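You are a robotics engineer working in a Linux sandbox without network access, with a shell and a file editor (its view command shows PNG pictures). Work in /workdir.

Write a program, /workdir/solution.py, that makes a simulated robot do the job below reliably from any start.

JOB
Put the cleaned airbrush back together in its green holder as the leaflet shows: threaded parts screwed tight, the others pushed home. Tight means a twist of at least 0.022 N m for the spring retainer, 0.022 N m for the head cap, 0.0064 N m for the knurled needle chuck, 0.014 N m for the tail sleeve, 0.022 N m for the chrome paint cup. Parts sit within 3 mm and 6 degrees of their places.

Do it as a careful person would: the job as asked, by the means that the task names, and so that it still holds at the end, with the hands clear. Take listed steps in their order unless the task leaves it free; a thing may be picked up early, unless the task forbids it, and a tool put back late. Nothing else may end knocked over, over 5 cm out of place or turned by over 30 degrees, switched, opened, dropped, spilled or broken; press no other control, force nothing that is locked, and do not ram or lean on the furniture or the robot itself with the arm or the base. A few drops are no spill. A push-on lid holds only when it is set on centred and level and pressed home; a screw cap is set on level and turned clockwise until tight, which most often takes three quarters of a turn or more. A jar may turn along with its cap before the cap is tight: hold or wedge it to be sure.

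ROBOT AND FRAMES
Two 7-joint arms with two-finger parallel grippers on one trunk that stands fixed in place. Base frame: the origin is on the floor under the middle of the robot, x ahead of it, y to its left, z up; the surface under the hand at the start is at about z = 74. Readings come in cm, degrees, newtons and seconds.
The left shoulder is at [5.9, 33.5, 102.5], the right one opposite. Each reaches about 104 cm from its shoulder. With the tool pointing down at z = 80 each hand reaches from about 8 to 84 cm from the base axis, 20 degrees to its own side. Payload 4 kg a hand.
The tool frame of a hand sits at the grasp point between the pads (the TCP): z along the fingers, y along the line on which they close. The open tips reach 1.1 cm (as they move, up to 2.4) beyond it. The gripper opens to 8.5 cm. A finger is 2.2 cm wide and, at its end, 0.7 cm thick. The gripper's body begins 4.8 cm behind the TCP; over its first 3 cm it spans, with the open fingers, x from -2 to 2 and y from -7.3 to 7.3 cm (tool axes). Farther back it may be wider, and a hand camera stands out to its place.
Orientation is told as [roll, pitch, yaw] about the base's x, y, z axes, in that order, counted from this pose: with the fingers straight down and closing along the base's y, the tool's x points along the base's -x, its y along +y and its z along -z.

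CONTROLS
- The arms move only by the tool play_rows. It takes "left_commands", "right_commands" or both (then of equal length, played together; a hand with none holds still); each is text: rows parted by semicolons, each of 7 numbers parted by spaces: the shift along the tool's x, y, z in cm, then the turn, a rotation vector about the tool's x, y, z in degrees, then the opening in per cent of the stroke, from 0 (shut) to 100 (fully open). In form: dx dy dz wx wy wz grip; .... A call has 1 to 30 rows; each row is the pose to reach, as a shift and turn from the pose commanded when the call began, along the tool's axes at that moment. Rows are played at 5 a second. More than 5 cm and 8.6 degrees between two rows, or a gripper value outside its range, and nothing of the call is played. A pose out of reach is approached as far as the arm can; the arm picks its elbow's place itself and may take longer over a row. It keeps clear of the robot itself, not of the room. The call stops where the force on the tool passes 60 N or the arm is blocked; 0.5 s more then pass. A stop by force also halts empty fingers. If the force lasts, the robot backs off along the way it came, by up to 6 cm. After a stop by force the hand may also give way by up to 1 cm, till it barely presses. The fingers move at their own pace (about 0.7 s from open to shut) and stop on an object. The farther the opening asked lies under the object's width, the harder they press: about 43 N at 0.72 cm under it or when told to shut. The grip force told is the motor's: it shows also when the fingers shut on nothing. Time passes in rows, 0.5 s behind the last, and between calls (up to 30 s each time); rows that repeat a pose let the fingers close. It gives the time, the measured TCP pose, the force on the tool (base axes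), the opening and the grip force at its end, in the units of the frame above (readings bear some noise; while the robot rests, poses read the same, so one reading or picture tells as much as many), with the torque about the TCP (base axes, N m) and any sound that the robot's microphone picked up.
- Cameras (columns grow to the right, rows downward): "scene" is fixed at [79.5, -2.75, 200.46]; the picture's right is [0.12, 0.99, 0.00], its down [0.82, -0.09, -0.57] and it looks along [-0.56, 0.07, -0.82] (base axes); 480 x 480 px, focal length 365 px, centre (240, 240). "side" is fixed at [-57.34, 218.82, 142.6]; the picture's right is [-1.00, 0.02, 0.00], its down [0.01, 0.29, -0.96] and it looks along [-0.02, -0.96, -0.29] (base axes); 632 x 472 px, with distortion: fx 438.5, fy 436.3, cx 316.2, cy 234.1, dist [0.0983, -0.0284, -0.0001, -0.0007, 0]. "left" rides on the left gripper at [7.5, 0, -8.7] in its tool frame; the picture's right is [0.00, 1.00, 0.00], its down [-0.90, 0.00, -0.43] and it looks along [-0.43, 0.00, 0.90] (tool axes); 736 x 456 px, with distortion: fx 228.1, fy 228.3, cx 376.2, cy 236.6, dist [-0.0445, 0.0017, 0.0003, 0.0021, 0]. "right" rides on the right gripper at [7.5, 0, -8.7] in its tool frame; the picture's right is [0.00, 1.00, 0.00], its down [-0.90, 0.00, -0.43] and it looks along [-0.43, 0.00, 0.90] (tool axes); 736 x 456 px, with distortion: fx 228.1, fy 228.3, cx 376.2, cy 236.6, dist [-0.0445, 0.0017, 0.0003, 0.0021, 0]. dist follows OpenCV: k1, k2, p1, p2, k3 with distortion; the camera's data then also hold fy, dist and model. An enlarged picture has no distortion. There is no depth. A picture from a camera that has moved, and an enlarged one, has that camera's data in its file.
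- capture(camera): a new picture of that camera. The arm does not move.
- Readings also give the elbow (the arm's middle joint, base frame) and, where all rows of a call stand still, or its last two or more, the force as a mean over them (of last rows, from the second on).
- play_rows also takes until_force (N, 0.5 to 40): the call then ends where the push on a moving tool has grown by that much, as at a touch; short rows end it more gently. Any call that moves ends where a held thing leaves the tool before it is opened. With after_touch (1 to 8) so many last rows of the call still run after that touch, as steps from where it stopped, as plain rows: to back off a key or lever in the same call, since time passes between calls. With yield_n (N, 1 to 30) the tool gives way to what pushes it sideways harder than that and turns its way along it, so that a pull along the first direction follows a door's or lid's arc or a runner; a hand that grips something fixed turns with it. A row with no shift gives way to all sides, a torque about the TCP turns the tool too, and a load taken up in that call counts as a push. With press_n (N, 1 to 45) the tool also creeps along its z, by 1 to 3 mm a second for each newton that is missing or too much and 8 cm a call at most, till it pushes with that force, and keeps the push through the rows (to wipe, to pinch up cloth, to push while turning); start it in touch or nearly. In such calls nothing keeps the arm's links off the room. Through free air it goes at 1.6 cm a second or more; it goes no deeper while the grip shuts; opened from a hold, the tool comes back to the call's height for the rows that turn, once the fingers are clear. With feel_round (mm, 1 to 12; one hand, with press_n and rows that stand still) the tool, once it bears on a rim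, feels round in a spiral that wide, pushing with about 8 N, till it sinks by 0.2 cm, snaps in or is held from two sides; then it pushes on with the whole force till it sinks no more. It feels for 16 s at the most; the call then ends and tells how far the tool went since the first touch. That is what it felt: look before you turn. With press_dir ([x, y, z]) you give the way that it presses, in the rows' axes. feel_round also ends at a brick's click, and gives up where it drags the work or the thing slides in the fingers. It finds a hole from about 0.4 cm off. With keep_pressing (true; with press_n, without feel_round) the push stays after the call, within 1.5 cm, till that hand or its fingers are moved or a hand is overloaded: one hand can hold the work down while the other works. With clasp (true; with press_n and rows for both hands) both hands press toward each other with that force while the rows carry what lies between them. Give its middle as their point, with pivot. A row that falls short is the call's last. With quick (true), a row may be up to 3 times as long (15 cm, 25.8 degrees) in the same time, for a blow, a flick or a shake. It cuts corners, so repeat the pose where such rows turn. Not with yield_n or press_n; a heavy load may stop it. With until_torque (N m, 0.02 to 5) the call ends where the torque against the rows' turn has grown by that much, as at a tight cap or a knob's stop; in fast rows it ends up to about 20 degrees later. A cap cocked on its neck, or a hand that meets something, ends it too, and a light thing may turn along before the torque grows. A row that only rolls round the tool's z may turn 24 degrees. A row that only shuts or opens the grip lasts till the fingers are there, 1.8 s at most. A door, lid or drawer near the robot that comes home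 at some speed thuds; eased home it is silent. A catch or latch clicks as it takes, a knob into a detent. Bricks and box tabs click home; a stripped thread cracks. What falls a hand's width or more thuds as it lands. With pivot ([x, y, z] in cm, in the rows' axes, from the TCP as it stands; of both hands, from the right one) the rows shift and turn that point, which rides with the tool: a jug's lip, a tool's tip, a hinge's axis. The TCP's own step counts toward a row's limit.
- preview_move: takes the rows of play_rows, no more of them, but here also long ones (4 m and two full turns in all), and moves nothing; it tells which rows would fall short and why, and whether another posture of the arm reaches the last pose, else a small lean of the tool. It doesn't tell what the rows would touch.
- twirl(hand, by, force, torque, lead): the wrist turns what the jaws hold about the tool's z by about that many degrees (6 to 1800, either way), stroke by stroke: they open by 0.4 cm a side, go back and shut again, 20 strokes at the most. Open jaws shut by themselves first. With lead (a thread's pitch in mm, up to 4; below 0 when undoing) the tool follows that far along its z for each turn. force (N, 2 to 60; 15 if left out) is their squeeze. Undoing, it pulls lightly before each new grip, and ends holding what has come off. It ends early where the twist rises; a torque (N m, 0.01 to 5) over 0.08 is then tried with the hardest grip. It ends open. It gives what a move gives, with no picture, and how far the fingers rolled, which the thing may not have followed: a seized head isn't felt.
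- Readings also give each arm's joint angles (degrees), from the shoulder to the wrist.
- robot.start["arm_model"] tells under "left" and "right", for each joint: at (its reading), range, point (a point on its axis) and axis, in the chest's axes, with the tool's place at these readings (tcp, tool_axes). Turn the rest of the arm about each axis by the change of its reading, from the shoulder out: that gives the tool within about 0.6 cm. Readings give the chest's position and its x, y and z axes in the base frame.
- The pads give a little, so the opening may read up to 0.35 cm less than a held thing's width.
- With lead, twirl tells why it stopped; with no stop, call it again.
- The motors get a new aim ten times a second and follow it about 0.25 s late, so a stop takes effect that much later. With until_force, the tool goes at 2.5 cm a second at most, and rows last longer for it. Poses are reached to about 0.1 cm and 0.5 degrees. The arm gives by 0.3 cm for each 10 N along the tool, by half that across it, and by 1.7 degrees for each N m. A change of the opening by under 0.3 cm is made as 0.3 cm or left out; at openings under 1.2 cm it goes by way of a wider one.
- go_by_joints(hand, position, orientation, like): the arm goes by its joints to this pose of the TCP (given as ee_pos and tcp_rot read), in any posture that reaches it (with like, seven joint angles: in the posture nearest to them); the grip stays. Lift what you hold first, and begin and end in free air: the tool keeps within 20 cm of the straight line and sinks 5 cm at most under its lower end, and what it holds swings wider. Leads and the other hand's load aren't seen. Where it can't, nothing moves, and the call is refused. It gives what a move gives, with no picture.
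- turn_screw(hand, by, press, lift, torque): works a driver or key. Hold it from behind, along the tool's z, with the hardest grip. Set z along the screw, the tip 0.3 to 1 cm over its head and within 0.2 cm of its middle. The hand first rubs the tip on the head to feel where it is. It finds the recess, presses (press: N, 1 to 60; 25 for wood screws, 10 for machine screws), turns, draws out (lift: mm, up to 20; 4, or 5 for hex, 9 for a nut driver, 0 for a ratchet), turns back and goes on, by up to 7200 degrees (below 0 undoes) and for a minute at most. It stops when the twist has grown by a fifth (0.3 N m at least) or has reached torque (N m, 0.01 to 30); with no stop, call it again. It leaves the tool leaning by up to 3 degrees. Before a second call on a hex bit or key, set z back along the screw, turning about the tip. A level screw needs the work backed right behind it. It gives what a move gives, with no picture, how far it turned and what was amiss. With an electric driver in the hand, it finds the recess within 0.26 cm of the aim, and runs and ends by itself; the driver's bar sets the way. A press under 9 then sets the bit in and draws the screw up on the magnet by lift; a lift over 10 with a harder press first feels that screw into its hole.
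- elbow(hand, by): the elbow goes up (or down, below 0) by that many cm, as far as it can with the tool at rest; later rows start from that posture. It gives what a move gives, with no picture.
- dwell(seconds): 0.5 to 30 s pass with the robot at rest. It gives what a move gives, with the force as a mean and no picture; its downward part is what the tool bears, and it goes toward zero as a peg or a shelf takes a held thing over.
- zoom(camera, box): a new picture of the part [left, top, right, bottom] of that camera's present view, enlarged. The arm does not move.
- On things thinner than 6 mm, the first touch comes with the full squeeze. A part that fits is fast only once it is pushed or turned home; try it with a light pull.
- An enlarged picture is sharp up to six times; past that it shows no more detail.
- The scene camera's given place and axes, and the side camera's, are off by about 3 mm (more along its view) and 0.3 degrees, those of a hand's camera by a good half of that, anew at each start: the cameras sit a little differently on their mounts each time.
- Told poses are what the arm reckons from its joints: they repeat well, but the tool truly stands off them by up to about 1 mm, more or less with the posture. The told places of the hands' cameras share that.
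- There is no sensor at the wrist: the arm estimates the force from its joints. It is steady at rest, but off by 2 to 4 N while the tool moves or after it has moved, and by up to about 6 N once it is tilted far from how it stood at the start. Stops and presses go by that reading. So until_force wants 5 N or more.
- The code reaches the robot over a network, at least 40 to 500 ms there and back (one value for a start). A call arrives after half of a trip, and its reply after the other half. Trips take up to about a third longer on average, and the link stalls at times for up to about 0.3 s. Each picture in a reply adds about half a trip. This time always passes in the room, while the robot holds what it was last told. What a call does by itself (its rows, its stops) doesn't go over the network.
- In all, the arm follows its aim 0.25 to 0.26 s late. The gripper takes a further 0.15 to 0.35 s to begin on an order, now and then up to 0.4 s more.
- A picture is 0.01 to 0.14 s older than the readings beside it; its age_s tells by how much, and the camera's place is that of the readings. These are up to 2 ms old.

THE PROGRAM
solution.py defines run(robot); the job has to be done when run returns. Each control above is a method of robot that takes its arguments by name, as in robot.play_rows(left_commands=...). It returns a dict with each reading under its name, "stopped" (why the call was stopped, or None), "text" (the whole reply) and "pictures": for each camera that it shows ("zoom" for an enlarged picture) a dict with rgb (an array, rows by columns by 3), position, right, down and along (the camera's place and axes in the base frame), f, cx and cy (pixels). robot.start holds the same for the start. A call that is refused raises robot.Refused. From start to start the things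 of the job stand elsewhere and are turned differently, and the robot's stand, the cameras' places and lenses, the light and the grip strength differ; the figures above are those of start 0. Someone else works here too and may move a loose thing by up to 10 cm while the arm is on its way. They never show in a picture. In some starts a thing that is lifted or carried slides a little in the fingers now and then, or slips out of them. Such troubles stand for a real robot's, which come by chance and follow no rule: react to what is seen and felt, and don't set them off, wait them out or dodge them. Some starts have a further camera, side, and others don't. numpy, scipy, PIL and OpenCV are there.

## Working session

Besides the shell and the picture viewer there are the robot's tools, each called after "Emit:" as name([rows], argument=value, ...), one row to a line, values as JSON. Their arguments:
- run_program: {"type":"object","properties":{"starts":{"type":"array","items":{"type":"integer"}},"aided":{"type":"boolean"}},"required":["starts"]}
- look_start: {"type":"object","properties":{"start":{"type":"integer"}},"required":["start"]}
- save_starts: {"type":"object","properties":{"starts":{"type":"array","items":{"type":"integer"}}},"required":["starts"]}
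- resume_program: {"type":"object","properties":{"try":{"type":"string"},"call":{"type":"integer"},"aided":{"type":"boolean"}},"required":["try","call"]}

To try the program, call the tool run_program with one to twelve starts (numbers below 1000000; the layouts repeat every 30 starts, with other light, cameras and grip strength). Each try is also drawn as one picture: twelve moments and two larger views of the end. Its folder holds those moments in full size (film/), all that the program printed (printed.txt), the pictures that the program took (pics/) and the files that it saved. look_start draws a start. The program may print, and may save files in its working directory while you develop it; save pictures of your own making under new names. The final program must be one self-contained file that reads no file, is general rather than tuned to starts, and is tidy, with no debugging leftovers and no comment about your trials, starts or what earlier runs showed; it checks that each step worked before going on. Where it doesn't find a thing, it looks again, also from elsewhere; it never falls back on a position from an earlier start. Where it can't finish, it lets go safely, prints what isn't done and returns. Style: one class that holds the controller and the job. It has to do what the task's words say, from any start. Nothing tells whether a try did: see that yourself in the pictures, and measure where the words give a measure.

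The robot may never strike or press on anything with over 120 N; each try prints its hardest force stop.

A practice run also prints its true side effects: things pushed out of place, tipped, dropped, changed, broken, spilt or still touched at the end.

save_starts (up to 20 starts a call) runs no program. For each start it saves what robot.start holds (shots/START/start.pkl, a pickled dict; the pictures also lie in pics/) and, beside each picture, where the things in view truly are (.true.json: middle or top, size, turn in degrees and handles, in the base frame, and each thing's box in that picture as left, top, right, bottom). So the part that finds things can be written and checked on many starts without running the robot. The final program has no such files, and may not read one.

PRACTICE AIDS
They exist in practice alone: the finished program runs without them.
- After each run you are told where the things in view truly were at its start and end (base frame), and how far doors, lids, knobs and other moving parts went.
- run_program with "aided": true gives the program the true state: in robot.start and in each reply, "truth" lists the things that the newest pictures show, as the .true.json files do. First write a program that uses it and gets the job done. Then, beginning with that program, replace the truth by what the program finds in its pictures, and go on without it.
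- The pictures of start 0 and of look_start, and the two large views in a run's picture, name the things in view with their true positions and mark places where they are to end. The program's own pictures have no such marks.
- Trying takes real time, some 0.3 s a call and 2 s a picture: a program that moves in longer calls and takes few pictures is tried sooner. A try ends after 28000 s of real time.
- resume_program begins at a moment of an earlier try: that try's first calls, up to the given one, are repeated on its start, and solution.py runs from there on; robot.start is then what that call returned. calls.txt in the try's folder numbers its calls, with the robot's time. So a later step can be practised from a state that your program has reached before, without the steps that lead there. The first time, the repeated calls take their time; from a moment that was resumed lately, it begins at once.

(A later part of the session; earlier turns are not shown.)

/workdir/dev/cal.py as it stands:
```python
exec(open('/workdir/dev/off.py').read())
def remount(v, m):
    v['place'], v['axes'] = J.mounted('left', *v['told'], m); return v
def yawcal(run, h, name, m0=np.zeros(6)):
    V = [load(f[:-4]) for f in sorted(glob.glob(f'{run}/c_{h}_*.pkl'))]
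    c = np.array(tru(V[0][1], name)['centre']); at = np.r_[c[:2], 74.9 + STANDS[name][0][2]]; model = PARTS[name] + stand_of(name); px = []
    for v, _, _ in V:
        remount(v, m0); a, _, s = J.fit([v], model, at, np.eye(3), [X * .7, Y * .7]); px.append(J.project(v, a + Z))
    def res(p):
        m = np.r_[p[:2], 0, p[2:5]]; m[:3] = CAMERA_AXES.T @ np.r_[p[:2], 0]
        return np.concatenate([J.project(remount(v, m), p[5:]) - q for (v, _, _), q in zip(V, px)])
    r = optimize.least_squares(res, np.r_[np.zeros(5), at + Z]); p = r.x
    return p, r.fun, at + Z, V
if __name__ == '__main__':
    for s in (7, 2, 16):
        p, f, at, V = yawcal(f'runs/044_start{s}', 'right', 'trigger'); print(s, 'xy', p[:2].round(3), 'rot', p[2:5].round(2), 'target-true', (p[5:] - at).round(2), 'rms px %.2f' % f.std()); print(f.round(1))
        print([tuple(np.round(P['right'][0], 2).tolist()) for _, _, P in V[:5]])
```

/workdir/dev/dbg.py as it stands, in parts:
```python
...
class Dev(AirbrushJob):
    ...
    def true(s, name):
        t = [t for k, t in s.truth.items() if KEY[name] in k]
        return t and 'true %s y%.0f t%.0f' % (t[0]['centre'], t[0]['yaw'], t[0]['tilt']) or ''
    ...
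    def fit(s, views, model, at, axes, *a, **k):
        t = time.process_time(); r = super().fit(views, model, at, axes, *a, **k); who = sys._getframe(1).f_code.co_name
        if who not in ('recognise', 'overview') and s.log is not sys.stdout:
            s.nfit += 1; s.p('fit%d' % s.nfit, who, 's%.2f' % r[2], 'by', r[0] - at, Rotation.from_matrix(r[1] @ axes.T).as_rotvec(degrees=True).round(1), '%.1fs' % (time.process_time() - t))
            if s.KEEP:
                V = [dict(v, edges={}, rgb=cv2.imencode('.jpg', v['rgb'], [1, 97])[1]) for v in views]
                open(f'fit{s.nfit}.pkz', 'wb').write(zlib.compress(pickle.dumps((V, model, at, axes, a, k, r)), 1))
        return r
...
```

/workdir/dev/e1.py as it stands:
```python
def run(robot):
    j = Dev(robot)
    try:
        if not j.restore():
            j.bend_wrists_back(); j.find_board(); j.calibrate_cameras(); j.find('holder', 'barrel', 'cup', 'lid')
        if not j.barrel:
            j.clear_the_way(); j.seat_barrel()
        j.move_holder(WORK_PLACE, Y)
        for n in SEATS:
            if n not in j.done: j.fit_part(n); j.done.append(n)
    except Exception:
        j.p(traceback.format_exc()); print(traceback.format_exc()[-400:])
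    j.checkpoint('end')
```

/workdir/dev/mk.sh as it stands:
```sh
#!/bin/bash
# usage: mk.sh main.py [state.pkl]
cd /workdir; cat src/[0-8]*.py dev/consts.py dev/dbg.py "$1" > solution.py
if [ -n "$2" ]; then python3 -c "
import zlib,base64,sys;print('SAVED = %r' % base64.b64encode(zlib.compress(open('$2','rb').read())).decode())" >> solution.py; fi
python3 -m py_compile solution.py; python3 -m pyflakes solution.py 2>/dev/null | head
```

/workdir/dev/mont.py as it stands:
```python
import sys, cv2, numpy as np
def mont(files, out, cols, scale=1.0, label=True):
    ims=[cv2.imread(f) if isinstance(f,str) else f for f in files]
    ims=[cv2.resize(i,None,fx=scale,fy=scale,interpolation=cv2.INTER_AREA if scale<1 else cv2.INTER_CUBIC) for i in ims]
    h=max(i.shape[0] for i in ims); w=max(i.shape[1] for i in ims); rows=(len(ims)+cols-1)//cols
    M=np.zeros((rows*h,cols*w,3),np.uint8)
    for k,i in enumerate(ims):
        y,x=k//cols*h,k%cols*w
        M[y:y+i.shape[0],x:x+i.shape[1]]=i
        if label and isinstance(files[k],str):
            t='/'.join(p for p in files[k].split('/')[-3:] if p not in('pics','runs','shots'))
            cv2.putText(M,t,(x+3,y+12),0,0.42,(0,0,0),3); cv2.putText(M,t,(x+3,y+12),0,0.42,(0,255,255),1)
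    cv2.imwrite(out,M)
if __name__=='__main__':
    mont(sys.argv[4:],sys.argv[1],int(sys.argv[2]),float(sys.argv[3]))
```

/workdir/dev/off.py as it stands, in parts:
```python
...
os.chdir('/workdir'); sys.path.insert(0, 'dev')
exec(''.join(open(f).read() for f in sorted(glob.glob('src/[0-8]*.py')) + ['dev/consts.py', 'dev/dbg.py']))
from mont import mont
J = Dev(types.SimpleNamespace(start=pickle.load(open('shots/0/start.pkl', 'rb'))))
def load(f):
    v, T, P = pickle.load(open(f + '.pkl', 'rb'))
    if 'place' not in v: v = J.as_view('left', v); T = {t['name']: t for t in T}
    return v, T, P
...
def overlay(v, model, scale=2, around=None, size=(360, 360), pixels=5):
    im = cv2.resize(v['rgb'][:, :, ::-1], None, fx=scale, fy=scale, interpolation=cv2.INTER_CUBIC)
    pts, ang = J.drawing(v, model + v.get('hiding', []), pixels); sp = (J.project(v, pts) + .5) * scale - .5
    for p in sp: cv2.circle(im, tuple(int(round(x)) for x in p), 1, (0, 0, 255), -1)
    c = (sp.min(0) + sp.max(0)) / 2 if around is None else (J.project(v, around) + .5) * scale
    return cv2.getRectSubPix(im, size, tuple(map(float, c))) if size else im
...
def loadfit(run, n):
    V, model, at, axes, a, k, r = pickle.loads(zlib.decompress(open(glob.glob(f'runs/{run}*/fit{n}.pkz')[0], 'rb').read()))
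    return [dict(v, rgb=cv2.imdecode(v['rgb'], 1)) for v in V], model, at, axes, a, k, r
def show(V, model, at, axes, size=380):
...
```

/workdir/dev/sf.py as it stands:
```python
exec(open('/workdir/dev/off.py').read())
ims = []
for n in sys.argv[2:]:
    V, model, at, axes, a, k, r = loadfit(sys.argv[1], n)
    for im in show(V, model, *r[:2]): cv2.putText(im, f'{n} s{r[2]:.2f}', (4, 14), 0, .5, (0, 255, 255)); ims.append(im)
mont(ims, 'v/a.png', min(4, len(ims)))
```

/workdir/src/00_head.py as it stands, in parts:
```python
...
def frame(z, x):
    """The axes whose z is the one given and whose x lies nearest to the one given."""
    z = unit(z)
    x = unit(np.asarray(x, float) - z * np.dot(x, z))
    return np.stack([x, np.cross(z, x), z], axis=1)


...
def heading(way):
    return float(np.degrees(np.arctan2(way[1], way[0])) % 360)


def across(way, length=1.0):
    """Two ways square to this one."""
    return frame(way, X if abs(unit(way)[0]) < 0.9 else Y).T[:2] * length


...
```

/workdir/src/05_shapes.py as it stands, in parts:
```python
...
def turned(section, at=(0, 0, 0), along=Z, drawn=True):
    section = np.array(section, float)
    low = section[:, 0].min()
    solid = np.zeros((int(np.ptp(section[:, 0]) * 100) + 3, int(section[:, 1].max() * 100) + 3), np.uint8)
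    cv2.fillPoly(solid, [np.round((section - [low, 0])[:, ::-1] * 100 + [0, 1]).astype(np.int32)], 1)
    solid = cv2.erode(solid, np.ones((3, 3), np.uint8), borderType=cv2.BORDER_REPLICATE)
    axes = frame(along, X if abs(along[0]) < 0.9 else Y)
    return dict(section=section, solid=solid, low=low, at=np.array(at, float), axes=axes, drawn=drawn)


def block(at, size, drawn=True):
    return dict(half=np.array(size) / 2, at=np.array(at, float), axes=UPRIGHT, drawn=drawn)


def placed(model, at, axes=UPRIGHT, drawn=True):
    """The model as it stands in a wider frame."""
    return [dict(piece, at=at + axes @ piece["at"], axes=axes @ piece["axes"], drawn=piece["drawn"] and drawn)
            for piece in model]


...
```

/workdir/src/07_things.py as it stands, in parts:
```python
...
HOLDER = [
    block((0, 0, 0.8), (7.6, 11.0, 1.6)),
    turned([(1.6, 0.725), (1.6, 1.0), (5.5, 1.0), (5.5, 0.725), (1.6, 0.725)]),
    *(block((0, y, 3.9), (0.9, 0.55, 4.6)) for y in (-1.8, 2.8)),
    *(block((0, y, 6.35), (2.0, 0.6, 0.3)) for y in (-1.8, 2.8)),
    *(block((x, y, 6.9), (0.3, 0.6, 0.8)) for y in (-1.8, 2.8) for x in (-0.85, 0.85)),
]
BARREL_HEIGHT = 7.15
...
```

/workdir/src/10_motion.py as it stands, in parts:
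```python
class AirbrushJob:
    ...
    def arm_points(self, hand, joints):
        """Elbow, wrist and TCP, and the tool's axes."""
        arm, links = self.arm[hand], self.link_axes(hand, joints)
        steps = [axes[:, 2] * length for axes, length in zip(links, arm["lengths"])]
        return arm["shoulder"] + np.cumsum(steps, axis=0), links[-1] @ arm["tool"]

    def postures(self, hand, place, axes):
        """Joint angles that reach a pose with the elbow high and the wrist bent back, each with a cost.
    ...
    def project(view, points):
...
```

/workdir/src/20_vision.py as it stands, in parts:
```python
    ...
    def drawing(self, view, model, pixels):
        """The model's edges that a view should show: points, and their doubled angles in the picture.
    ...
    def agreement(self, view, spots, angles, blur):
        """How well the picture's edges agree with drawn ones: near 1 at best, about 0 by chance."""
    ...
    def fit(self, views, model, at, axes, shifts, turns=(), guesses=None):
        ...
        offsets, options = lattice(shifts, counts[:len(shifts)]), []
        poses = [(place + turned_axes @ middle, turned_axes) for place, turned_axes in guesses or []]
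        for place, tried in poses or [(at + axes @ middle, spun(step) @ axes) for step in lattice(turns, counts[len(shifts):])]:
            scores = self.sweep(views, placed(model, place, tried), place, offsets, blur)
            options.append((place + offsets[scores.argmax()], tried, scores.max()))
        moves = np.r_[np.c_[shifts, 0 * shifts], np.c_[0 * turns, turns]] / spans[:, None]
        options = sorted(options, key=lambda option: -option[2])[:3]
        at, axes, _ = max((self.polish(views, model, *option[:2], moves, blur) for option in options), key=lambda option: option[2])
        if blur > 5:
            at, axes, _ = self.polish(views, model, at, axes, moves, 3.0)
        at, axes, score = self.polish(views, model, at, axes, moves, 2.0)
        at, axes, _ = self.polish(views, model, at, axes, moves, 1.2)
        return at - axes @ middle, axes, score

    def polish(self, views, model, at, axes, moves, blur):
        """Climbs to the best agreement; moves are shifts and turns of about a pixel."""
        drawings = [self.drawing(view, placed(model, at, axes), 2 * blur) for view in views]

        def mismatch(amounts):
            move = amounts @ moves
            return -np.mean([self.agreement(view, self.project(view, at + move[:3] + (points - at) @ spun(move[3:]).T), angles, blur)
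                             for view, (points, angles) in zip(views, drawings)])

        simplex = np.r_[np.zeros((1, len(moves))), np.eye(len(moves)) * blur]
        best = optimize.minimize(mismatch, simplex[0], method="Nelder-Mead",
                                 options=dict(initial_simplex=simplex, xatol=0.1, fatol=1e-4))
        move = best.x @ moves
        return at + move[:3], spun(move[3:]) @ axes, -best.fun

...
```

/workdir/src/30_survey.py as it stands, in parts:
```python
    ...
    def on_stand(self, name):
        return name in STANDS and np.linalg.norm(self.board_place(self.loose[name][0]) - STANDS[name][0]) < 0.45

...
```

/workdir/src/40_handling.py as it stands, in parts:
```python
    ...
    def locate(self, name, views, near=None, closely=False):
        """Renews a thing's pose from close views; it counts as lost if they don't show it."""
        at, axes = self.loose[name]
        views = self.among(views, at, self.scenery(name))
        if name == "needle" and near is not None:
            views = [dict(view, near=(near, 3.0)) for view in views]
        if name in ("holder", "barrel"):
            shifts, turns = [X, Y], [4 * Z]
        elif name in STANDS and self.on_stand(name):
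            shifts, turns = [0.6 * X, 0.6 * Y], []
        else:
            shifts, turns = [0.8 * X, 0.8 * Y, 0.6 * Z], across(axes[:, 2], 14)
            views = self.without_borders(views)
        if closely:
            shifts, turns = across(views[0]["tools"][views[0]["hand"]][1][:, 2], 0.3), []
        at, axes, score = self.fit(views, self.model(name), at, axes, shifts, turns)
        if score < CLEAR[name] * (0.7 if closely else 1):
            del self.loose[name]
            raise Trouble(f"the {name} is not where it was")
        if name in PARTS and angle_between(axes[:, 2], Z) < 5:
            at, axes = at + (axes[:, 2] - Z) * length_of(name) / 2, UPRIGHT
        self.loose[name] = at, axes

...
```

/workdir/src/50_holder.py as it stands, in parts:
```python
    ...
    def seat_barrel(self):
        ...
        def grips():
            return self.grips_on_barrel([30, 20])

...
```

```bash
cd /workdir; python3 - <<'E'
import re
p='src/20_vision.py'; s=open(p).read()
s=s.replace('''        if blur > 5:
            at, axes, _ = self.polish(views, model, at, axes, moves, 3.0)
''','''        if len(views) > 1:
            at, views = self.reconcile(views, model, at, axes, shifts)
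        if blur > 5:
            at, axes, _ = self.polish(views, model, at, axes, moves, 3.0)
''')
s=s.replace('''    def polish(self''','''    def reconcile(self, views, model, at, axes, shifts):
        """Told poses are a little off, each in its own way. Gives the place that suits all views best,
        and the views moved so that each shows the model there."""
        offs, weights = [], []
        for view in views:
            found, _, score = self.fit([view], model, at, axes, across(at - view["place"], 0.16))
            c, s = self.drawing(view, placed(model, found, axes), 6)[1].sum(axis=0)
            plane = frame(at - view["place"], view["axes"][:, 0])[:, :2]
            offs.append(found - at)
            weights.append(plane @ [[1 + c, s], [s, 1 - c]] @ plane.T * max(score, 0.01) ** 2)
        ways = shifts / np.linalg.norm(shifts, axis=1, keepdims=True)
        pull = sum(weight @ off for weight, off in zip(weights, offs))
        shift = np.linalg.solve(ways @ sum(weights) @ ways.T + 0.003 * np.eye(len(ways)), ways @ pull) @ ways
        return at + shift, [dict(view, place=view["place"] + shift - off) for view, off in zip(views, offs)]

    def polish(self''')
open(p,'w').write(s)
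p='dev/dbg.py'; s=open(p).read()
s=s.replace("if who not in ('recognise', 'overview')","if who not in ('recognise', 'overview', 'reconcile')")
open(p,'w').write(s)
E
cat > dev/x.py <<'E'
exec(open('/workdir/dev/off.py').read())
ims=[]
for n,sh in ((3,None),(5,[X,Y,0.6*Z])):
    V, model, at, axes, a, k, r = loadfit('047', n)
    t=time.time(); q=J.fit(V, model, at, axes, sh or a[0], *a[1:]); print(r[0],r[2],q[0],q[2],time.time()-t)
    for v in V:
        f=J.fit([v], model, q[0], q[1], across(q[0]-v['place'],.2)); print('  ',f[0]-q[0],f[2], v['tools']['right'][0])
    ims+=show(V,model,*q[:2],size=450)
mont(ims,'v/a.png',4)
E
python3 dev/x.py
```

```text
[ 53.68 -14.52  74.88] 0.5573813319206238 [ 53.75 -14.5   74.85] 0.7612095475196838 2.9952902793884277
   [0.04 0.02 0.02] 0.7063205242156982 [ 53.56 -14.47  81.13]
   [-0.03 -0.02 -0.02] 0.8199071884155273 [ 53.5  -14.46  81.07]
[ 43.34 -11.49  74.9 ] 0.45536160469055176 [ 43.34 -11.43  74.61] 0.5700555443763733 6.1559789180755615
   [ 0.01 -0.05 -0.02] 0.5951327681541443 [ 42.95 -11.15  86.64]
   [0.01 0.07 0.02] 0.5430310368537903 [ 42.98 -11.18  86.64]
```

View /workdir/v/a.png

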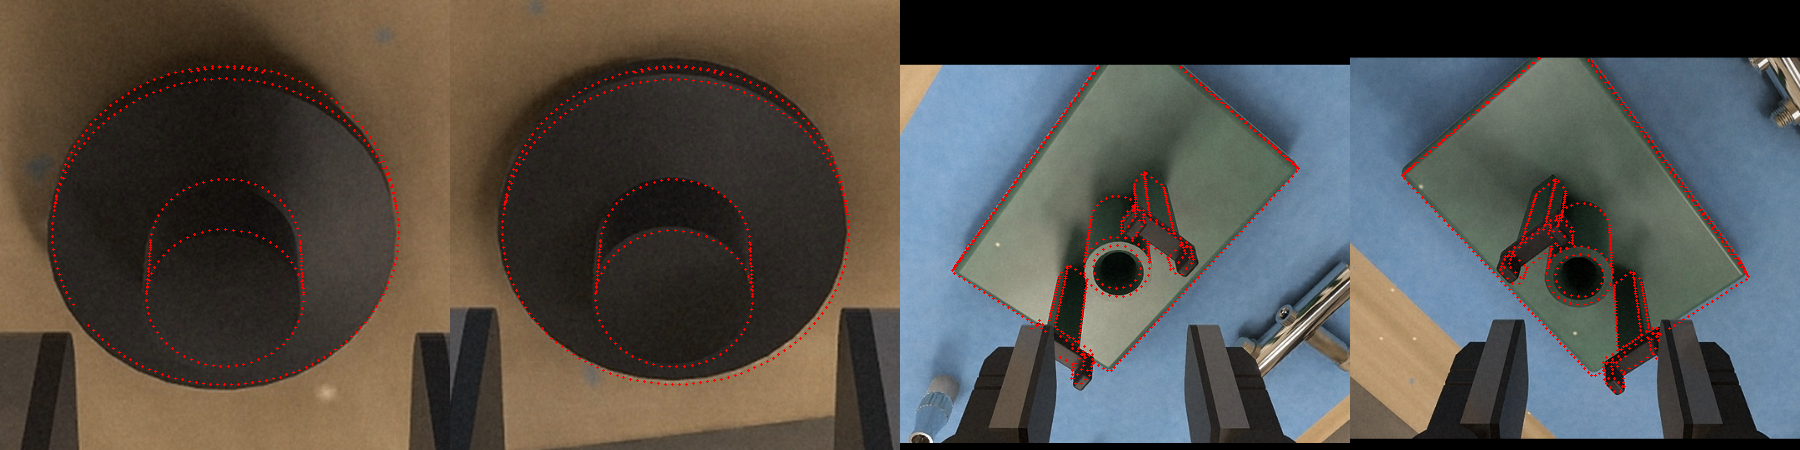

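```bash
cd /workdir; cat dev/tune.py | head -60; python3 - <<'E'
import json
T=json.load(open('/workdir/shots/7/pics/000_scene.true.json')) if __import__('os').path.exists('/workdir/shots/7/pics/000_scene.true.json') else None
print(str(T)[:2500])
E
cat > dev/x.py <<'E'
exec(open('/workdir/dev/off.py').read())
V, model, at, axes, a, k, r = loadfit('047', 5)
ims=[cv2.resize(np.clip(v['rgb'][:,:,::-1].astype(float)**0.7*5.3,0,255).astype(np.uint8),None,fx=1.3,fy=1.3,interpolation=cv2.INTER_CUBIC) for v in V]
mont(ims,'v/a.png',2)
E
python3 dev/x.py
```

```text
exec(open('/workdir/dev/cal.py').read().split('if __name__')[0])
def tune(V, build, p, at, ax, shifts, turns=(), fixed=(), rounds=3):
    p = np.array(p, float)
    def sc(p):
        m = placed(build(p), at, ax); return np.mean([J.agreement(v, J.project(v, (d := J.drawing(v, m, 3))[0]), d[1], 1.6) for v in V])
    at, ax, s0 = J.fit(V, build(p), at, ax, shifts, turns); p0 = p.copy()
    for r in range(rounds):
        for k in range(len(p)):
            if k in fixed: continue
            ds = np.array([-.12, -.08, -.05, -.03, -.015, 0, .015, .03, .05, .08, .12]) / (1 + r); best = []
            for d in ds:
                q = p.copy(); q[k] += d
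                try: best.append(sc(q) - abs(q[k] - p0[k]) * .05)
                except Exception: best.append(-1)
            p[k] += ds[np.argmax(best)]
        at, ax, s = J.fit(V, build(p), at, ax, np.array(shifts) * .2, np.array(turns) * .2)
    return p, at, ax, s0, s
def sec_builder(sec, extra=lambda p: [], n_extra=0):
    hs = sorted({h for h, r in sec} - {0}); rs = sorted({r for h, r in sec} - {0})
    def section(p): return [(0 if h == 0 else round(p[hs.index(h)], 2), 0 if r == 0 else round(p[len(hs) + rs.index(r)], 2)) for h, r in sec]
    return section, hs + rs
if __name__ == '__main__':
    M = pickle.load(open('/tmp/M.pkl', 'rb')); P = pickle.load(open('/tmp/P.pkl', 'rb')); B = np.array([42.25, -11.55, 74.9])
    for n in sys.argv[1:]:
        if n in STANDS:
            fs = glob.glob(f'runs/044_start7/p_{n}_*.pkl') if n != 'trigger' else [f'runs/044_start7/c_right_0{k}.pkl' for k in (5, 7, 9)]
            V = [remount(load(f[:-4])[0], M[7]) for f in fs]; at = B + STANDS[n][0]; ax = UPRIGHT; tu = ()
        else:
            V = [load(f"runs/045_start7/p_{ {'cup': 'chrome'}.get(n, n)}_{d}")[0] for d in (-70, 0, 70)]; at, ax = P[n]; tu = [ax[:, 0] * 3, ax[:, 1] * 3]
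        section, p = sec_builder(SECTIONS[n]); k = len(p)
        if n in STANDS and STANDS[n][3]:
            p = p + [STANDS[n][0][2], *STANDS[n][1:]]; build = lambda p: [turned(section(p)), ring(p[k + 1], p[k + 2], p[k + 3], (0, 0, -p[k]))]
        else: build = lambda p: [turned(section(p))]
        top = sorted({h for h, r in SECTIONS[n]} - {0}); 
        q, a, x, s0, s = tune(V, build, p, at, ax, [X * .6, Y * .6, Z * .3], tu, fixed=[len(top) - 1])
        print(n, '%.2f -> %.2f' % (s0, s), a - at, [tuple(map(float, c)) for c in section(q)], q[k:].round(2))
{'time_s': 0.0, 'things': [{'name': 'airbrush holder', 'centre': [43.0, -11.5, 78.5], 'size': [11.0, 7.6, 7.3], 'yaw': -90.0, 'tilt': 0, 'foot_top_z': [74.9, 82.2], 'box': [206, 353, 245, 382]}, {'name': 'bare airbrush barrel', 'centre': [32.7, -11.8, 75.5], 'size': [4.1, 1.3, 7.0], 'yaw': 0.0, 'tilt': 89, 'foot_top_z': [74.7, 76.3], 'box': [211, 329, 235, 343]}, {'name': 'return spring', 'centre': [46.5, -23.0, 77.0], 'size': [0.8, 0.8, 1.4], 'yaw': -90.0, 'tilt': 0, 'foot_top_z': [76.3, 77.7]}, {'name': 'trigger button', 'centre': [32.5, -23.0, 77.1], 'size': [1.2, 1.2, 2.0], 'yaw': -90.0, 'tilt': 0, 'foot_top_z': [76.1, 78.1]}, {'name': 'needle tube', 'centre': [39.5, -23.0, 77.1], 'size': [0.8, 0.8, 4.4], 'yaw': -90.0, 'tilt': 0, 'foot_top_z': [74.9, 79.3]}, {'name': 'spring retainer', 'centre': [32.5, -30.0, 76.9], 'size': [1.2, 1.2, 1.6], 'yaw': -90.0, 'tilt': 0, 'foot_top_z': [76.0, 77.7]}, {'name': 'brass nozzle', 'centre': [36.0, 0.0, 77.3], 'size': [0.7, 0.7, 1.8], 'yaw': -90.0, 'tilt': 0, 'foot_top_z': [76.3, 78.2]}, {'name': 'head cap', 'centre': [44.0, 0.0, 77.2], 'size': [1.2, 1.2, 2.3], 'yaw': -90.0, 'tilt': 0, 'foot_top_z': [76.1, 78.4]}, {'name': 'long needle', 'centre': [39.5, -36.9, 80.8], 'size':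 [0.1, 0.1, 11.9], 'yaw': -90.0, 'tilt': 1, 'foot_top_z': [74.9, 86.8]}, {'name': 'knurled needle chuck', 'centre': [39.5, -30.0, 77.1], 'size': [0.8, 0.8, 1.2], 'yaw': -90.0, 'tilt': 0, 'foot_top_z': [76.5, 77.7]}, {'name': 'tail sleeve', 'centre': [46.5, -30.0, 77.7], 'size': [1.3, 1.3, 5.7], 'yaw': -90.0, 'tilt': 0, 'foot_top_z': [74.9, 80.6], 'box': [154, 375, 161, 387]}, {'name': 'chrome paint cup', 'centre': [41.3, 6.8, 76.0], 'size': [2.6, 2.6, 3.4], 'yaw': 75.0, 'tilt': 69, 'foot_top_z': [74.2, 77.8], 'box': [281, 351, 295, 362]}, {'name': 'paint cup lid', 'centre': [53.5, -14.4, 75.8], 'size': [2.8, 2.8, 1.8], 'yaw': -143.0, 'tilt': 0, 'foot_top_z': [74.9, 76.7], 'box': [210, 401, 221, 412]}, {'name': 'airbrush board', 'centre': [42.0, -11.5, 76.7], 'size': [72.0, 28.0, 5.4], 'yaw': -90.0, 'tilt': 0, 'foot_top_z': [74.0, 79.4], 'box': [89, 317, 361, 425]}, {'name': 'airbrush leaflet', 'centre': [70.2, -2.8, 87.3], 'size': [42.0, 19.3, 26.5], 'yaw': -98.0, 'tilt': 0, 'foot_top_z': [74.0, 100.5], 'box': [158, 426, 379, 480]}, {'name': 'orange t-shirt', 'centre': [67.3, -65.2, 77.6], 'corners': [[57.4, -72.2, 74.8], [62.2, -75.3, 74.8], [79.1, -60.4, 75.2], [70.8, -55.2, 74.6]], 'top_z': 85.5, 'own_corners': [[67.8, -73.1, 74.5], [66.9, -6
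```

View /workdir/v/a.png

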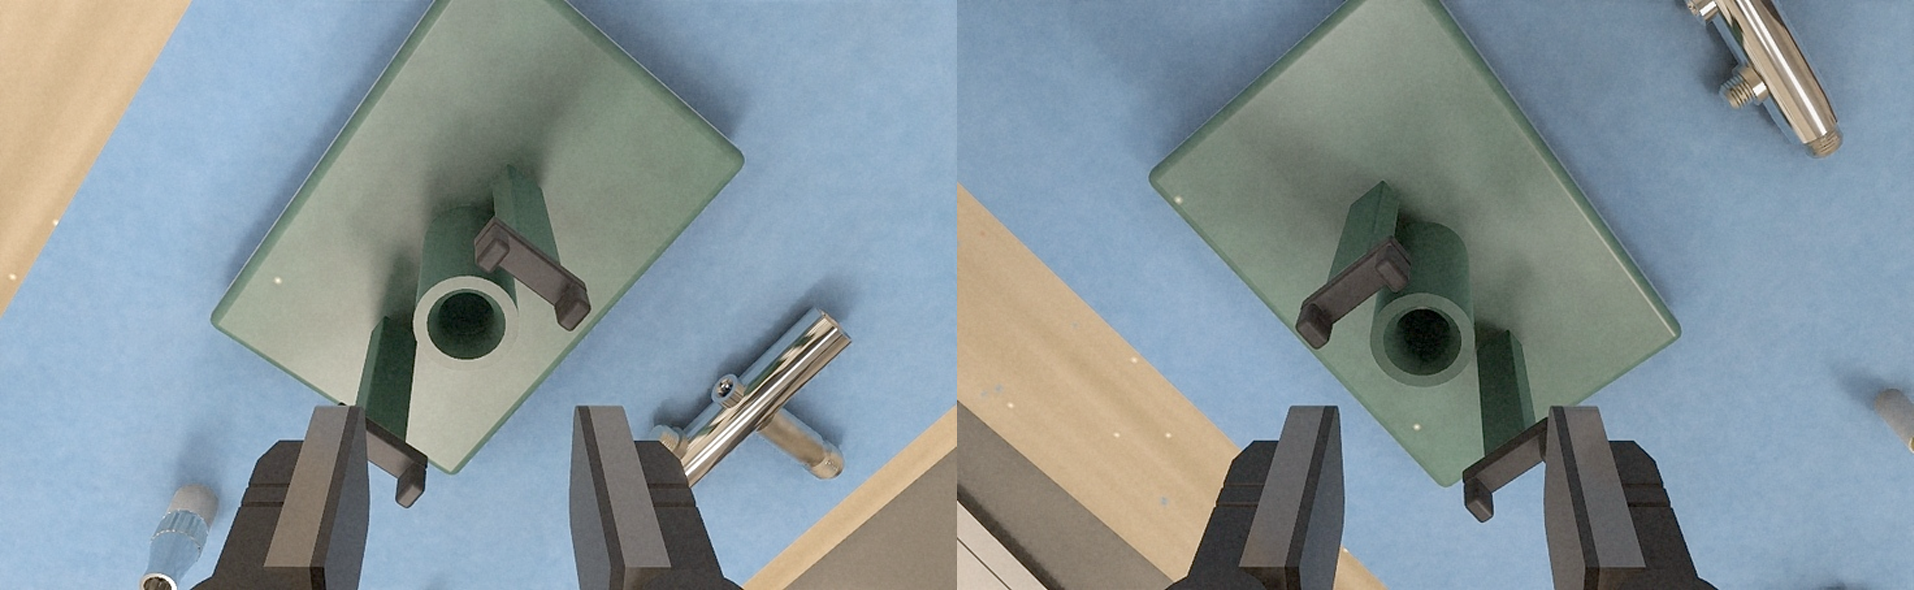

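```bash
cd /workdir; cat > dev/x.py <<'E'
exec(open('/workdir/dev/off.py').read())
V, model, at, axes, a, k, r = loadfit('047', 5)
V=[dict(v,place=v['place']) for v in V]
def build(p):
    bw,bl,bh,ro,ri,sh,y1,y2,pw,pt,fz,fw,ft,hx,hw,top=p
    return [block((0,0,bh/2),(bw,bl,bh)), turned([(1.6,ri),(1.6,ro),(sh,ro),(sh,ri),(1.6,ri)]),
     *(block((0,y,(1.6+fz-.2)/2),(pw,pt,fz-.2-1.6)) for y in (y1,y2)),
     *(block((0,y,fz-.1),(fw,ft,.2)) for y in (y1,y2)),
     *(block((x,y,(fz+top)/2),(fw-2*hx,ft,top-fz)) for y in (y1,y2) for x in (-(fw/2+hx)/2,(fw/2+hx)/2))]
def build(p):
    bw,bl,bh,ro,ri,sh,y1,y2,pw,pt,fz,fw,ft,hx,top=p
    return [block((0,0,bh/2),(bw,bl,bh)), turned([(1.6,ri),(1.6,ro),(sh,ro),(sh,ri),(1.6,ri)]),
     *(block((0,y,(1.6+fz-.2)/2),(pw,pt,fz-.2-1.6)) for y in (y1,y2)),
     *(block((0,y,fz-.1),(fw,ft,.2)) for y in (y1,y2)),
     *(block((x,y,(fz+top)/2),(fw/2-hx,ft,top-fz)) for y in (y1,y2) for x in (-(fw/2+hx)/2,(fw/2+hx)/2))]
p=np.array([7.55,10.95,1.35,.95,.65,5.4,-1.8,2.8,.9,.55,6.5,2.0,.5,.7,7.3])
at=np.array([43.34,-11.45,74.86]); ax=axes
for rnd in range(4):
    at,ax,s=J.fit(V,build(p),at,ax,[.3*X,.3*Y],[1*Z])
    _,W=J.reconcile(V,build(p),at,ax,np.array([X,Y]))
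    def sc(p):
        m = placed(build(p), at, ax); return np.mean([J.agreement(v, J.project(v, (d := J.drawing(v, m, 4))[0]), d[1], 1.5) for v in W])
    print(s,at,heading(ax[:,1]),p.round(2))
    for k in range(2,len(p)):
        ds=np.array([-.2,-.12,-.06,-.03,0,.03,.06,.12,.2])/(1+rnd)
        p[k]+=ds[np.argmax([sc(p+np.eye(len(p))[k]*d) for d in ds])]
print(p.round(2)); print(J.fit(V,build(p),at,ax,[.3*X,.3*Y,.5*Z],[1*Z])[::2])
mont([overlay(w,placed(build(p),at,ax),3,at+4.5*Z,(900,900),4) for w in W],'v/a.png',2)
E
python3 dev/x.py
```

```text
0.5586100816726685 [ 43.34 -11.46  74.86] 90.07857895148469 [ 7.55 10.95  1.35  0.95  0.65  5.4  -1.8   2.8   0.9   0.55  6.5   2.    0.5   0.7   7.3 ]
0.623894989490509 [ 43.34 -11.42  74.86] 90.12168285146704 [ 7.55 10.95  1.41  1.01  0.71  5.37 -1.92  2.8   1.02  0.49  6.44  2.12  0.47  0.73  7.33]
0.6487824320793152 [ 43.34 -11.43  74.86] 90.16311120979616 [ 7.55 10.95  1.44  0.98  0.7   5.36 -1.95  2.78  1.01  0.49  6.46  2.1   0.5   0.73  7.23]
0.6601976156234741 [ 43.34 -11.43  74.86] 90.1391045575634 [ 7.55 10.95  1.46  0.98  0.68  5.32 -1.96  2.79  1.01  0.51  6.5   2.08  0.52  0.72  7.25]
[ 7.55 10.95  1.46  0.98  0.66  5.32 -1.96  2.79  1.    0.52  6.49  2.07  0.51  0.72  7.25]
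(array([ 43.34, -11.39,  74.73]), np.float64(0.6561094522476196))
```

View /workdir/v/a.png

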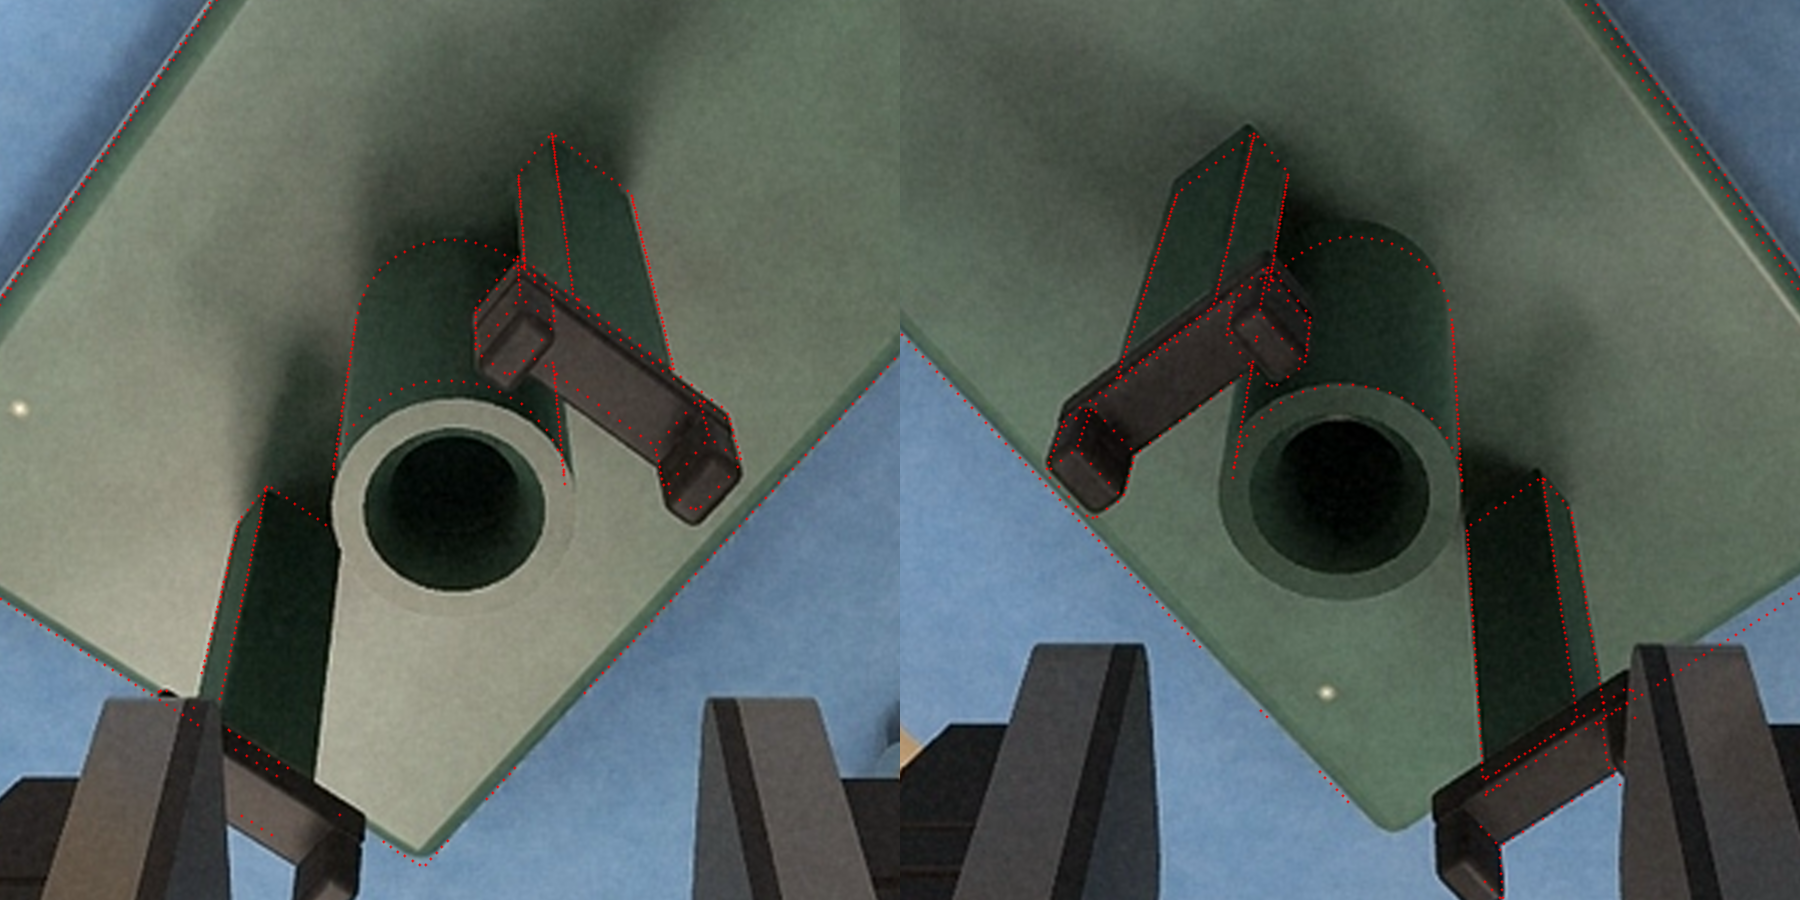

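```bash
cd /workdir; sed -i 's/solid = np.zeros((int(np.ptp(section\[:, 0\]) \* 100) + 3, int(section\[:, 1\].max() \* 100) + 3), np.uint8)/solid = np.zeros((round(np.ptp(section[:, 0]) * 100) + 3, round(section[:, 1].max() * 100) + 3), np.uint8)/' src/05_shapes.py; grep -n "solid = np.zeros" src/05_shapes.py; sed -i 's/^p=np.array(\[7.55.*/p=np.array([7.5,10.9,1.45,.98,.7,5.4,-1.95,2.8,1,.5,6.5,2.05,.5,.72,7.28])/' dev/x.py; python3 dev/x.py
```

```text
9:    solid = np.zeros((round(np.ptp(section[:, 0]) * 100) + 3, round(section[:, 1].max() * 100) + 3), np.uint8)
0.6365029215812683 [ 43.32 -11.42  74.86] 90.22742321000239 [ 7.5  10.9   1.45  0.98  0.7   5.4  -1.95  2.8   1.    0.5   6.5   2.05  0.5   0.72  7.28]
0.6629106998443604 [ 43.32 -11.43  74.86] 90.22459753331457 [ 7.5  10.9   1.45  0.98  0.67  5.52 -1.95  2.8   1.    0.56  6.56  2.11  0.53  0.72  7.28]
0.6850365400314331 [ 43.32 -11.44  74.86] 90.23680615043196 [ 7.5  10.9   1.45  1.    0.73  5.58 -1.95  2.8   0.98  0.56  6.54  2.09  0.55  0.74  7.28]
0.6898729205131531 [ 43.32 -11.44  74.86] 90.27445043149142 [ 7.5  10.9   1.44  1.    0.73  5.57 -1.94  2.81  1.    0.57  6.54  2.08  0.55  0.74  7.28]
[ 7.5  10.9   1.43  1.01  0.74  5.58 -1.93  2.82  0.99  0.57  6.52  2.08  0.55  0.74  7.27]
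(array([ 43.31, -11.43,  74.81]), np.float64(0.696160078048706))
```

```bash
cd /workdir; python3 - <<'E'
def sub(p,a,b):
    s=open(p).read(); assert s.count(a)==1,(p,a,s.count(a)); open(p,'w').write(s.replace(a,b))
sub('src/07_things.py','''    block((0, 0, 0.8), (7.6, 11.0, 1.6)),
    turned([(1.6, 0.725), (1.6, 1.0), (5.5, 1.0), (5.5, 0.725), (1.6, 0.725)]),
    *(block((0, y, 3.9), (0.9, 0.55, 4.6)) for y in (-1.8, 2.8)),
    *(block((0, y, 6.35), (2.0, 0.6, 0.3)) for y in (-1.8, 2.8)),
    *(block((x, y, 6.9), (0.3, 0.6, 0.8)) for y in (-1.8, 2.8) for x in (-0.85, 0.85)),
''','''    block((0, 0, 0.73), (7.5, 10.9, 1.46)),
    turned([(1.6, 0.73), (1.6, 1.0), (5.56, 1.0), (5.56, 0.73), (1.6, 0.73)]),
    *(block((0, y, 3.96), (1.0, 0.56, 4.72)) for y in (-1.93, 2.82)),
    *(block((0, y, 6.42), (2.08, 0.56, 0.2)) for y in (-1.93, 2.82)),
    *(block((x, y, 6.9), (0.3, 0.56, 0.76)) for y in (-1.93, 2.82) for x in (-0.89, 0.89)),
''')
sub('src/40_handling.py','shifts, turns = [X, Y], [4 * Z]','shifts, turns = [X, Y, 0.35 * Z], [4 * Z]')
sub('src/40_handling.py','shifts, turns = [0.6 * X, 0.6 * Y], []','shifts, turns = [0.8 * X, 0.8 * Y, 0.35 * Z], []')
sub('src/30_survey.py','STANDS[name][0]) < 0.45','STANDS[name][0]) < 0.8')
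sub('src/50_holder.py','[30, 20]','[40, 35, 30, 45]')
E
cat > dev/ed.py <<'E'
def sub(p,a,b):
    import glob
    p=glob.glob('/workdir/src/%s*'%p)[0] if '/' not in p else p
    s=open(p).read(); assert s.count(a)==1,(p,a,s.count(a)); open(p,'w').write(s.replace(a,b))
E
dev/mk.sh dev/e1.py runs/047_start7/state_83.pkl; tail -3 runs/047_start7/calls.txt | cut -c1-200
```

```text
81 184.8 s play_rows
82 186.2 s play_rows
83 188.8 s play_rows
```

Emit:
resume_program(try="047_start7", call=83, aided=true)

```text
start 7: the program ran to its end; ended at 228 s after 18 calls; force stops 0; side effects: ab body is still touched; picture: runs/048_start7/film.png
truly, at the start (base frame, cm): airbrush holder middle [43.0, -11.5, 78.5], turned -90.0 degrees; bare airbrush barrel middle [32.7, -11.8, 75.5], turned 0.0 degrees; return spring middle [46.5, -23.0, 77.0], turned -90.0 degrees; trigger button middle [32.5, -23.0, 77.1], turned -90.0 degrees; needle tube middle [39.5, -23.0, 77.1], turned -90.0 degrees; spring retainer middle [32.5, -30.0, 76.9], turned -90.0 degrees; brass nozzle middle [36.0, 0.0, 77.3], turned -90.0 degrees; head cap middle [44.0, 0.0, 77.2], turned -90.0 degrees; long needle middle [39.5, -36.9, 80.8], turned -90.0 degrees; knurled needle chuck middle [39.5, -30.0, 77.1], turned -90.0 degrees; tail sleeve middle [46.5, -30.0, 77.7], turned -90.0 degrees; chrome paint cup middle [41.3, 6.8, 76.0], turned 75.0 degrees; paint cup lid middle [53.5, -14.4, 75.8], turned -143.0 degrees; airbrush board middle [42.0, -11.5, 76.7], turned -90.0 degrees; airbrush leaflet middle [70.2, -2.8, 87.3], turned -98.0 degrees; orange t-shirt middle [67.3, -65.2, 77.6], its own corners (two of the hem, then the upper outer ends) [[67.8, -73.1, 74.5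], [66.9, -65.9, 74.5], [77.1, -60.2, 74.5], [59.6, -70.7, 74.5]], the middle of its top edge [69.6, -56.8, 74.9], 21% lying open
truly, at the end (base frame, cm): airbrush holder middle [48.9, -11.3, 78.5], turned -90.0 degrees; bare airbrush barrel middle [45.8, -11.2, 87.3], turned 1.0 degrees; return spring middle [46.5, -23.0, 77.0], turned -90.0 degrees; trigger button middle [32.5, -23.0, 77.1], turned -90.0 degrees; needle tube middle [39.5, -23.0, 77.1], turned -90.0 degrees; spring retainer middle [32.5, -30.0, 76.9], turned -90.0 degrees; brass nozzle middle [36.0, 0.0, 77.3], turned -90.0 degrees; head cap middle [44.0, 0.0, 77.2], turned -90.0 degrees; long needle middle [39.5, -36.9, 80.8], turned -90.0 degrees; knurled needle chuck middle [39.5, -30.0, 77.1], turned -90.0 degrees; tail sleeve middle [46.5, -30.0, 77.7], turned -90.0 degrees; chrome paint cup middle [41.3, 6.9, 76.0], turned 75.0 degrees; paint cup lid middle [46.7, 15.3, 75.8], turned -141.0 degrees; airbrush board middle [42.0, -11.5, 76.7], turned -90.0 degrees; airbrush leaflet middle [70.2, -2.8, 87.3], turned -98.0 degrees
l
    self.move(hand, *tool(7), step=1.5, swing=6)
    ~~~~~~~~~^^^^^^^^^^^^^^^^^^^^^^^^^^^^^^^^^^^
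  File "solution.py", line 455, in move
    return self.play(hand, poses, opening, **options)
           ~~~~~~~~~^^^^^^^^^^^^^^^^^^^^^^^^^^^^^^^^^
  File "solution.py", line 438, in play
    raise Trouble(f"the {hand} hand can't reach its aim")
<run_path>.Trouble: the left hand can't reach its aim
```

```bash
cd /workdir; grep -v '^ *File\|^ *[~^]' runs/048_start7/log.txt | cut -c1-420; python3 dev/sf.py 048 1 2
```

```text
#83 == state seat_barrel real 0 cpu 1 sim 189
#83 seat_barrel
  #83 == state move_holder real 0 cpu 1 sim 189
  #83 move_holder
  #85 grasp left barrel
    #93 locate barrel
      #93 fit1 locate s0.59 by [-0.12  0.05 -0.1 ] [-0.   0.  -0.1] 1.6s
      #93 -> [ 33.12 -11.42  75.45] t90.0 h89.8 true [32.7, -11.8, 75.5] y0 t89
    #96 locate barrel
      #96 fit2 locate s0.57 by [ 0.01  0.   -0.01] [0. 0. 0.] 0.2s
      #96 -> [ 33.13 -11.42  75.44] t90.0 h89.8 true [32.7, -11.8, 75.5] y0 t89
    #97 squeeze left barrel 7.6
      #98 -> l [34.22, -11.44, 76.74] F [ 0.8 -1.4  2.2] w 7.6 44 [-0.1, 40.2, -0.2] [ 51.  70.  22.  55. 137. -95. -26.]
  #101 >> left hand out of reach, approached as far as the arm can: row 13 (row 13: the arm would meet the robot's body; short by 0.9 cm and 6.0 degrees)
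#101 Traceback (most recent call last):
    j.clear_the_way(); j.seat_barrel()
    r = getattr(AirbrushJob, name)(s, *a, **k)
    self.move(hand, *tool(7), step=1.5, swing=6)
    return self.play(hand, poses, opening, **options)
    raise Trouble(f"the {hand} hand can't reach its aim")
<run_path>.Trouble: the left hand can't reach its aim

#101 == state end real 50 cpu 4 sim 228
```

View /workdir/v/a.png

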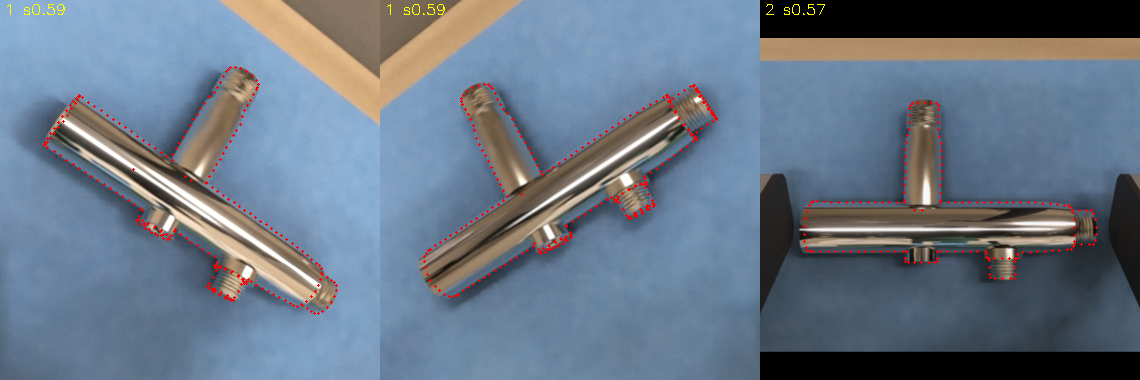

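```bash
cd /workdir; cat > dev/x.py <<'E'
exec(open('/workdir/dev/off.py').read())
S=pickle.load(open('runs/048_start7/state_101.pkl','rb'))
p,a=S['aim']['left']; print(p,a[:,2],J.arm['left'])
for c,q in J.postures('left',p,a): print(round(c,2),q.round(),J.arm_points('left',q)[0].round().tolist())
print()
for c,q in J.postures('right',p,a): print(round(c,2),q.round(),J.arm_points('right',q)[0].round().tolist())
E
python3 dev/x.py; ls runs/048_start7/film
```

```text
[ 45.12 -10.91  89.1 ] [ 0.53 -0.   -0.85] {'shoulder': array([  5.94,  33.52, 102.49]), 'lengths': array([42.08, 31.44, 30.95]), 'range': array([[-175.,  175.],
       [-126.,  126.],
       [-175.,  175.],
       [   2.,  145.],
       [-175.,  175.],
       [-117.,  117.],
       [-175.,  175.]]), 'tool': array([[-1., -0.,  0.],
       [ 0., -1.,  0.],
       [ 0.,  0.,  1.]])}
3.17 [ 91.  47.  49.  92. 167. -35. -49.] [[5.0, 3.0, 131.0], [29.0, -11.0, 115.0], [45.0, -11.0, 89.0]]
2.15 [ 94.  49.  55.  92. 159. -36. -42.] [[4.0, 2.0, 130.0], [29.0, -11.0, 115.0], [45.0, -11.0, 89.0]]
1.65 [ 96.  52.  60.  92. 151. -38. -36.] [[3.0, 1.0, 128.0], [29.0, -11.0, 115.0], [45.0, -11.0, 89.0]]
1.61 [ 98.  55.  65.  92. 144. -40. -30.] [[1.0, -1.0, 127.0], [29.0, -11.0, 115.0], [45.0, -11.0, 89.0]]
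1.89 [ 99.  57.  70.  92. 137. -42. -26.] [[0.0, -2.0, 125.0], [29.0, -11.0, 115.0], [45.0, -11.0, 89.0]]
2.25 [100.  60.  75.  92. 131. -45. -22.] [[-0.0, -3.0, 123.0], [29.0, -11.0, 115.0], [45.0, -11.0, 89.0]]

3.13 [ 97.  53.  87. 126. 102. -39.  33.] [[2.0, 0.0, 128.0], [29.0, -11.0, 115.0], [45.0, -11.0, 89.0]]
2.77 [ 97.  50.  84. 126. 104. -34.  31.] [[2.0, -2.0, 130.0], [29.0, -11.0, 115.0], [45.0, -11.0, 89.0]]
2.44 [ 96.  46.  80. 126. 107. -29.  29.] [[3.0, -3.0, 132.0], [29.0, -11.0, 115.0], [45.0, -11.0, 89.0]]
2.17 [ 95.  43.  75. 126. 111. -25.  25.] [[4.0, -5.0, 133.0], [29.0, -11.0, 115.0], [45.0, -11.0, 89.0]]
2.26 [ 94.  39.  71. 126. 117. -20.  20.] [[5.0, -7.0, 135.0], [29.0, -11.0, 115.0], [45.0, -11.0, 89.0]]
2.36 [ 91.  36.  66. 126. 126. -16.  12.] [[6.0, -9.0, 137.0], [29.0, -11.0, 115.0], [45.0, -11.0, 89.0]]
2.45 [ 88.  32.  60. 126. 140. -12.  -2.] [[7.0, -11.0, 138.0], [29.0, -11.0, 115.0], [45.0, -11.0, 89.0]]
4.14 [ 84.  29.  53. 126. 163. -10. -24.] [[8.0, -13.0, 139.0], [29.0, -11.0, 115.0], [45.0, -11.0, 89.0]]
00_0s.png
01_32s.png
02_56s.png
03_68s.png
04_83s.png
05_106s.png
06_118s.png
07_140s.png
08_157s.png
09_177s.png
10_210s.png
11_228s.png
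```

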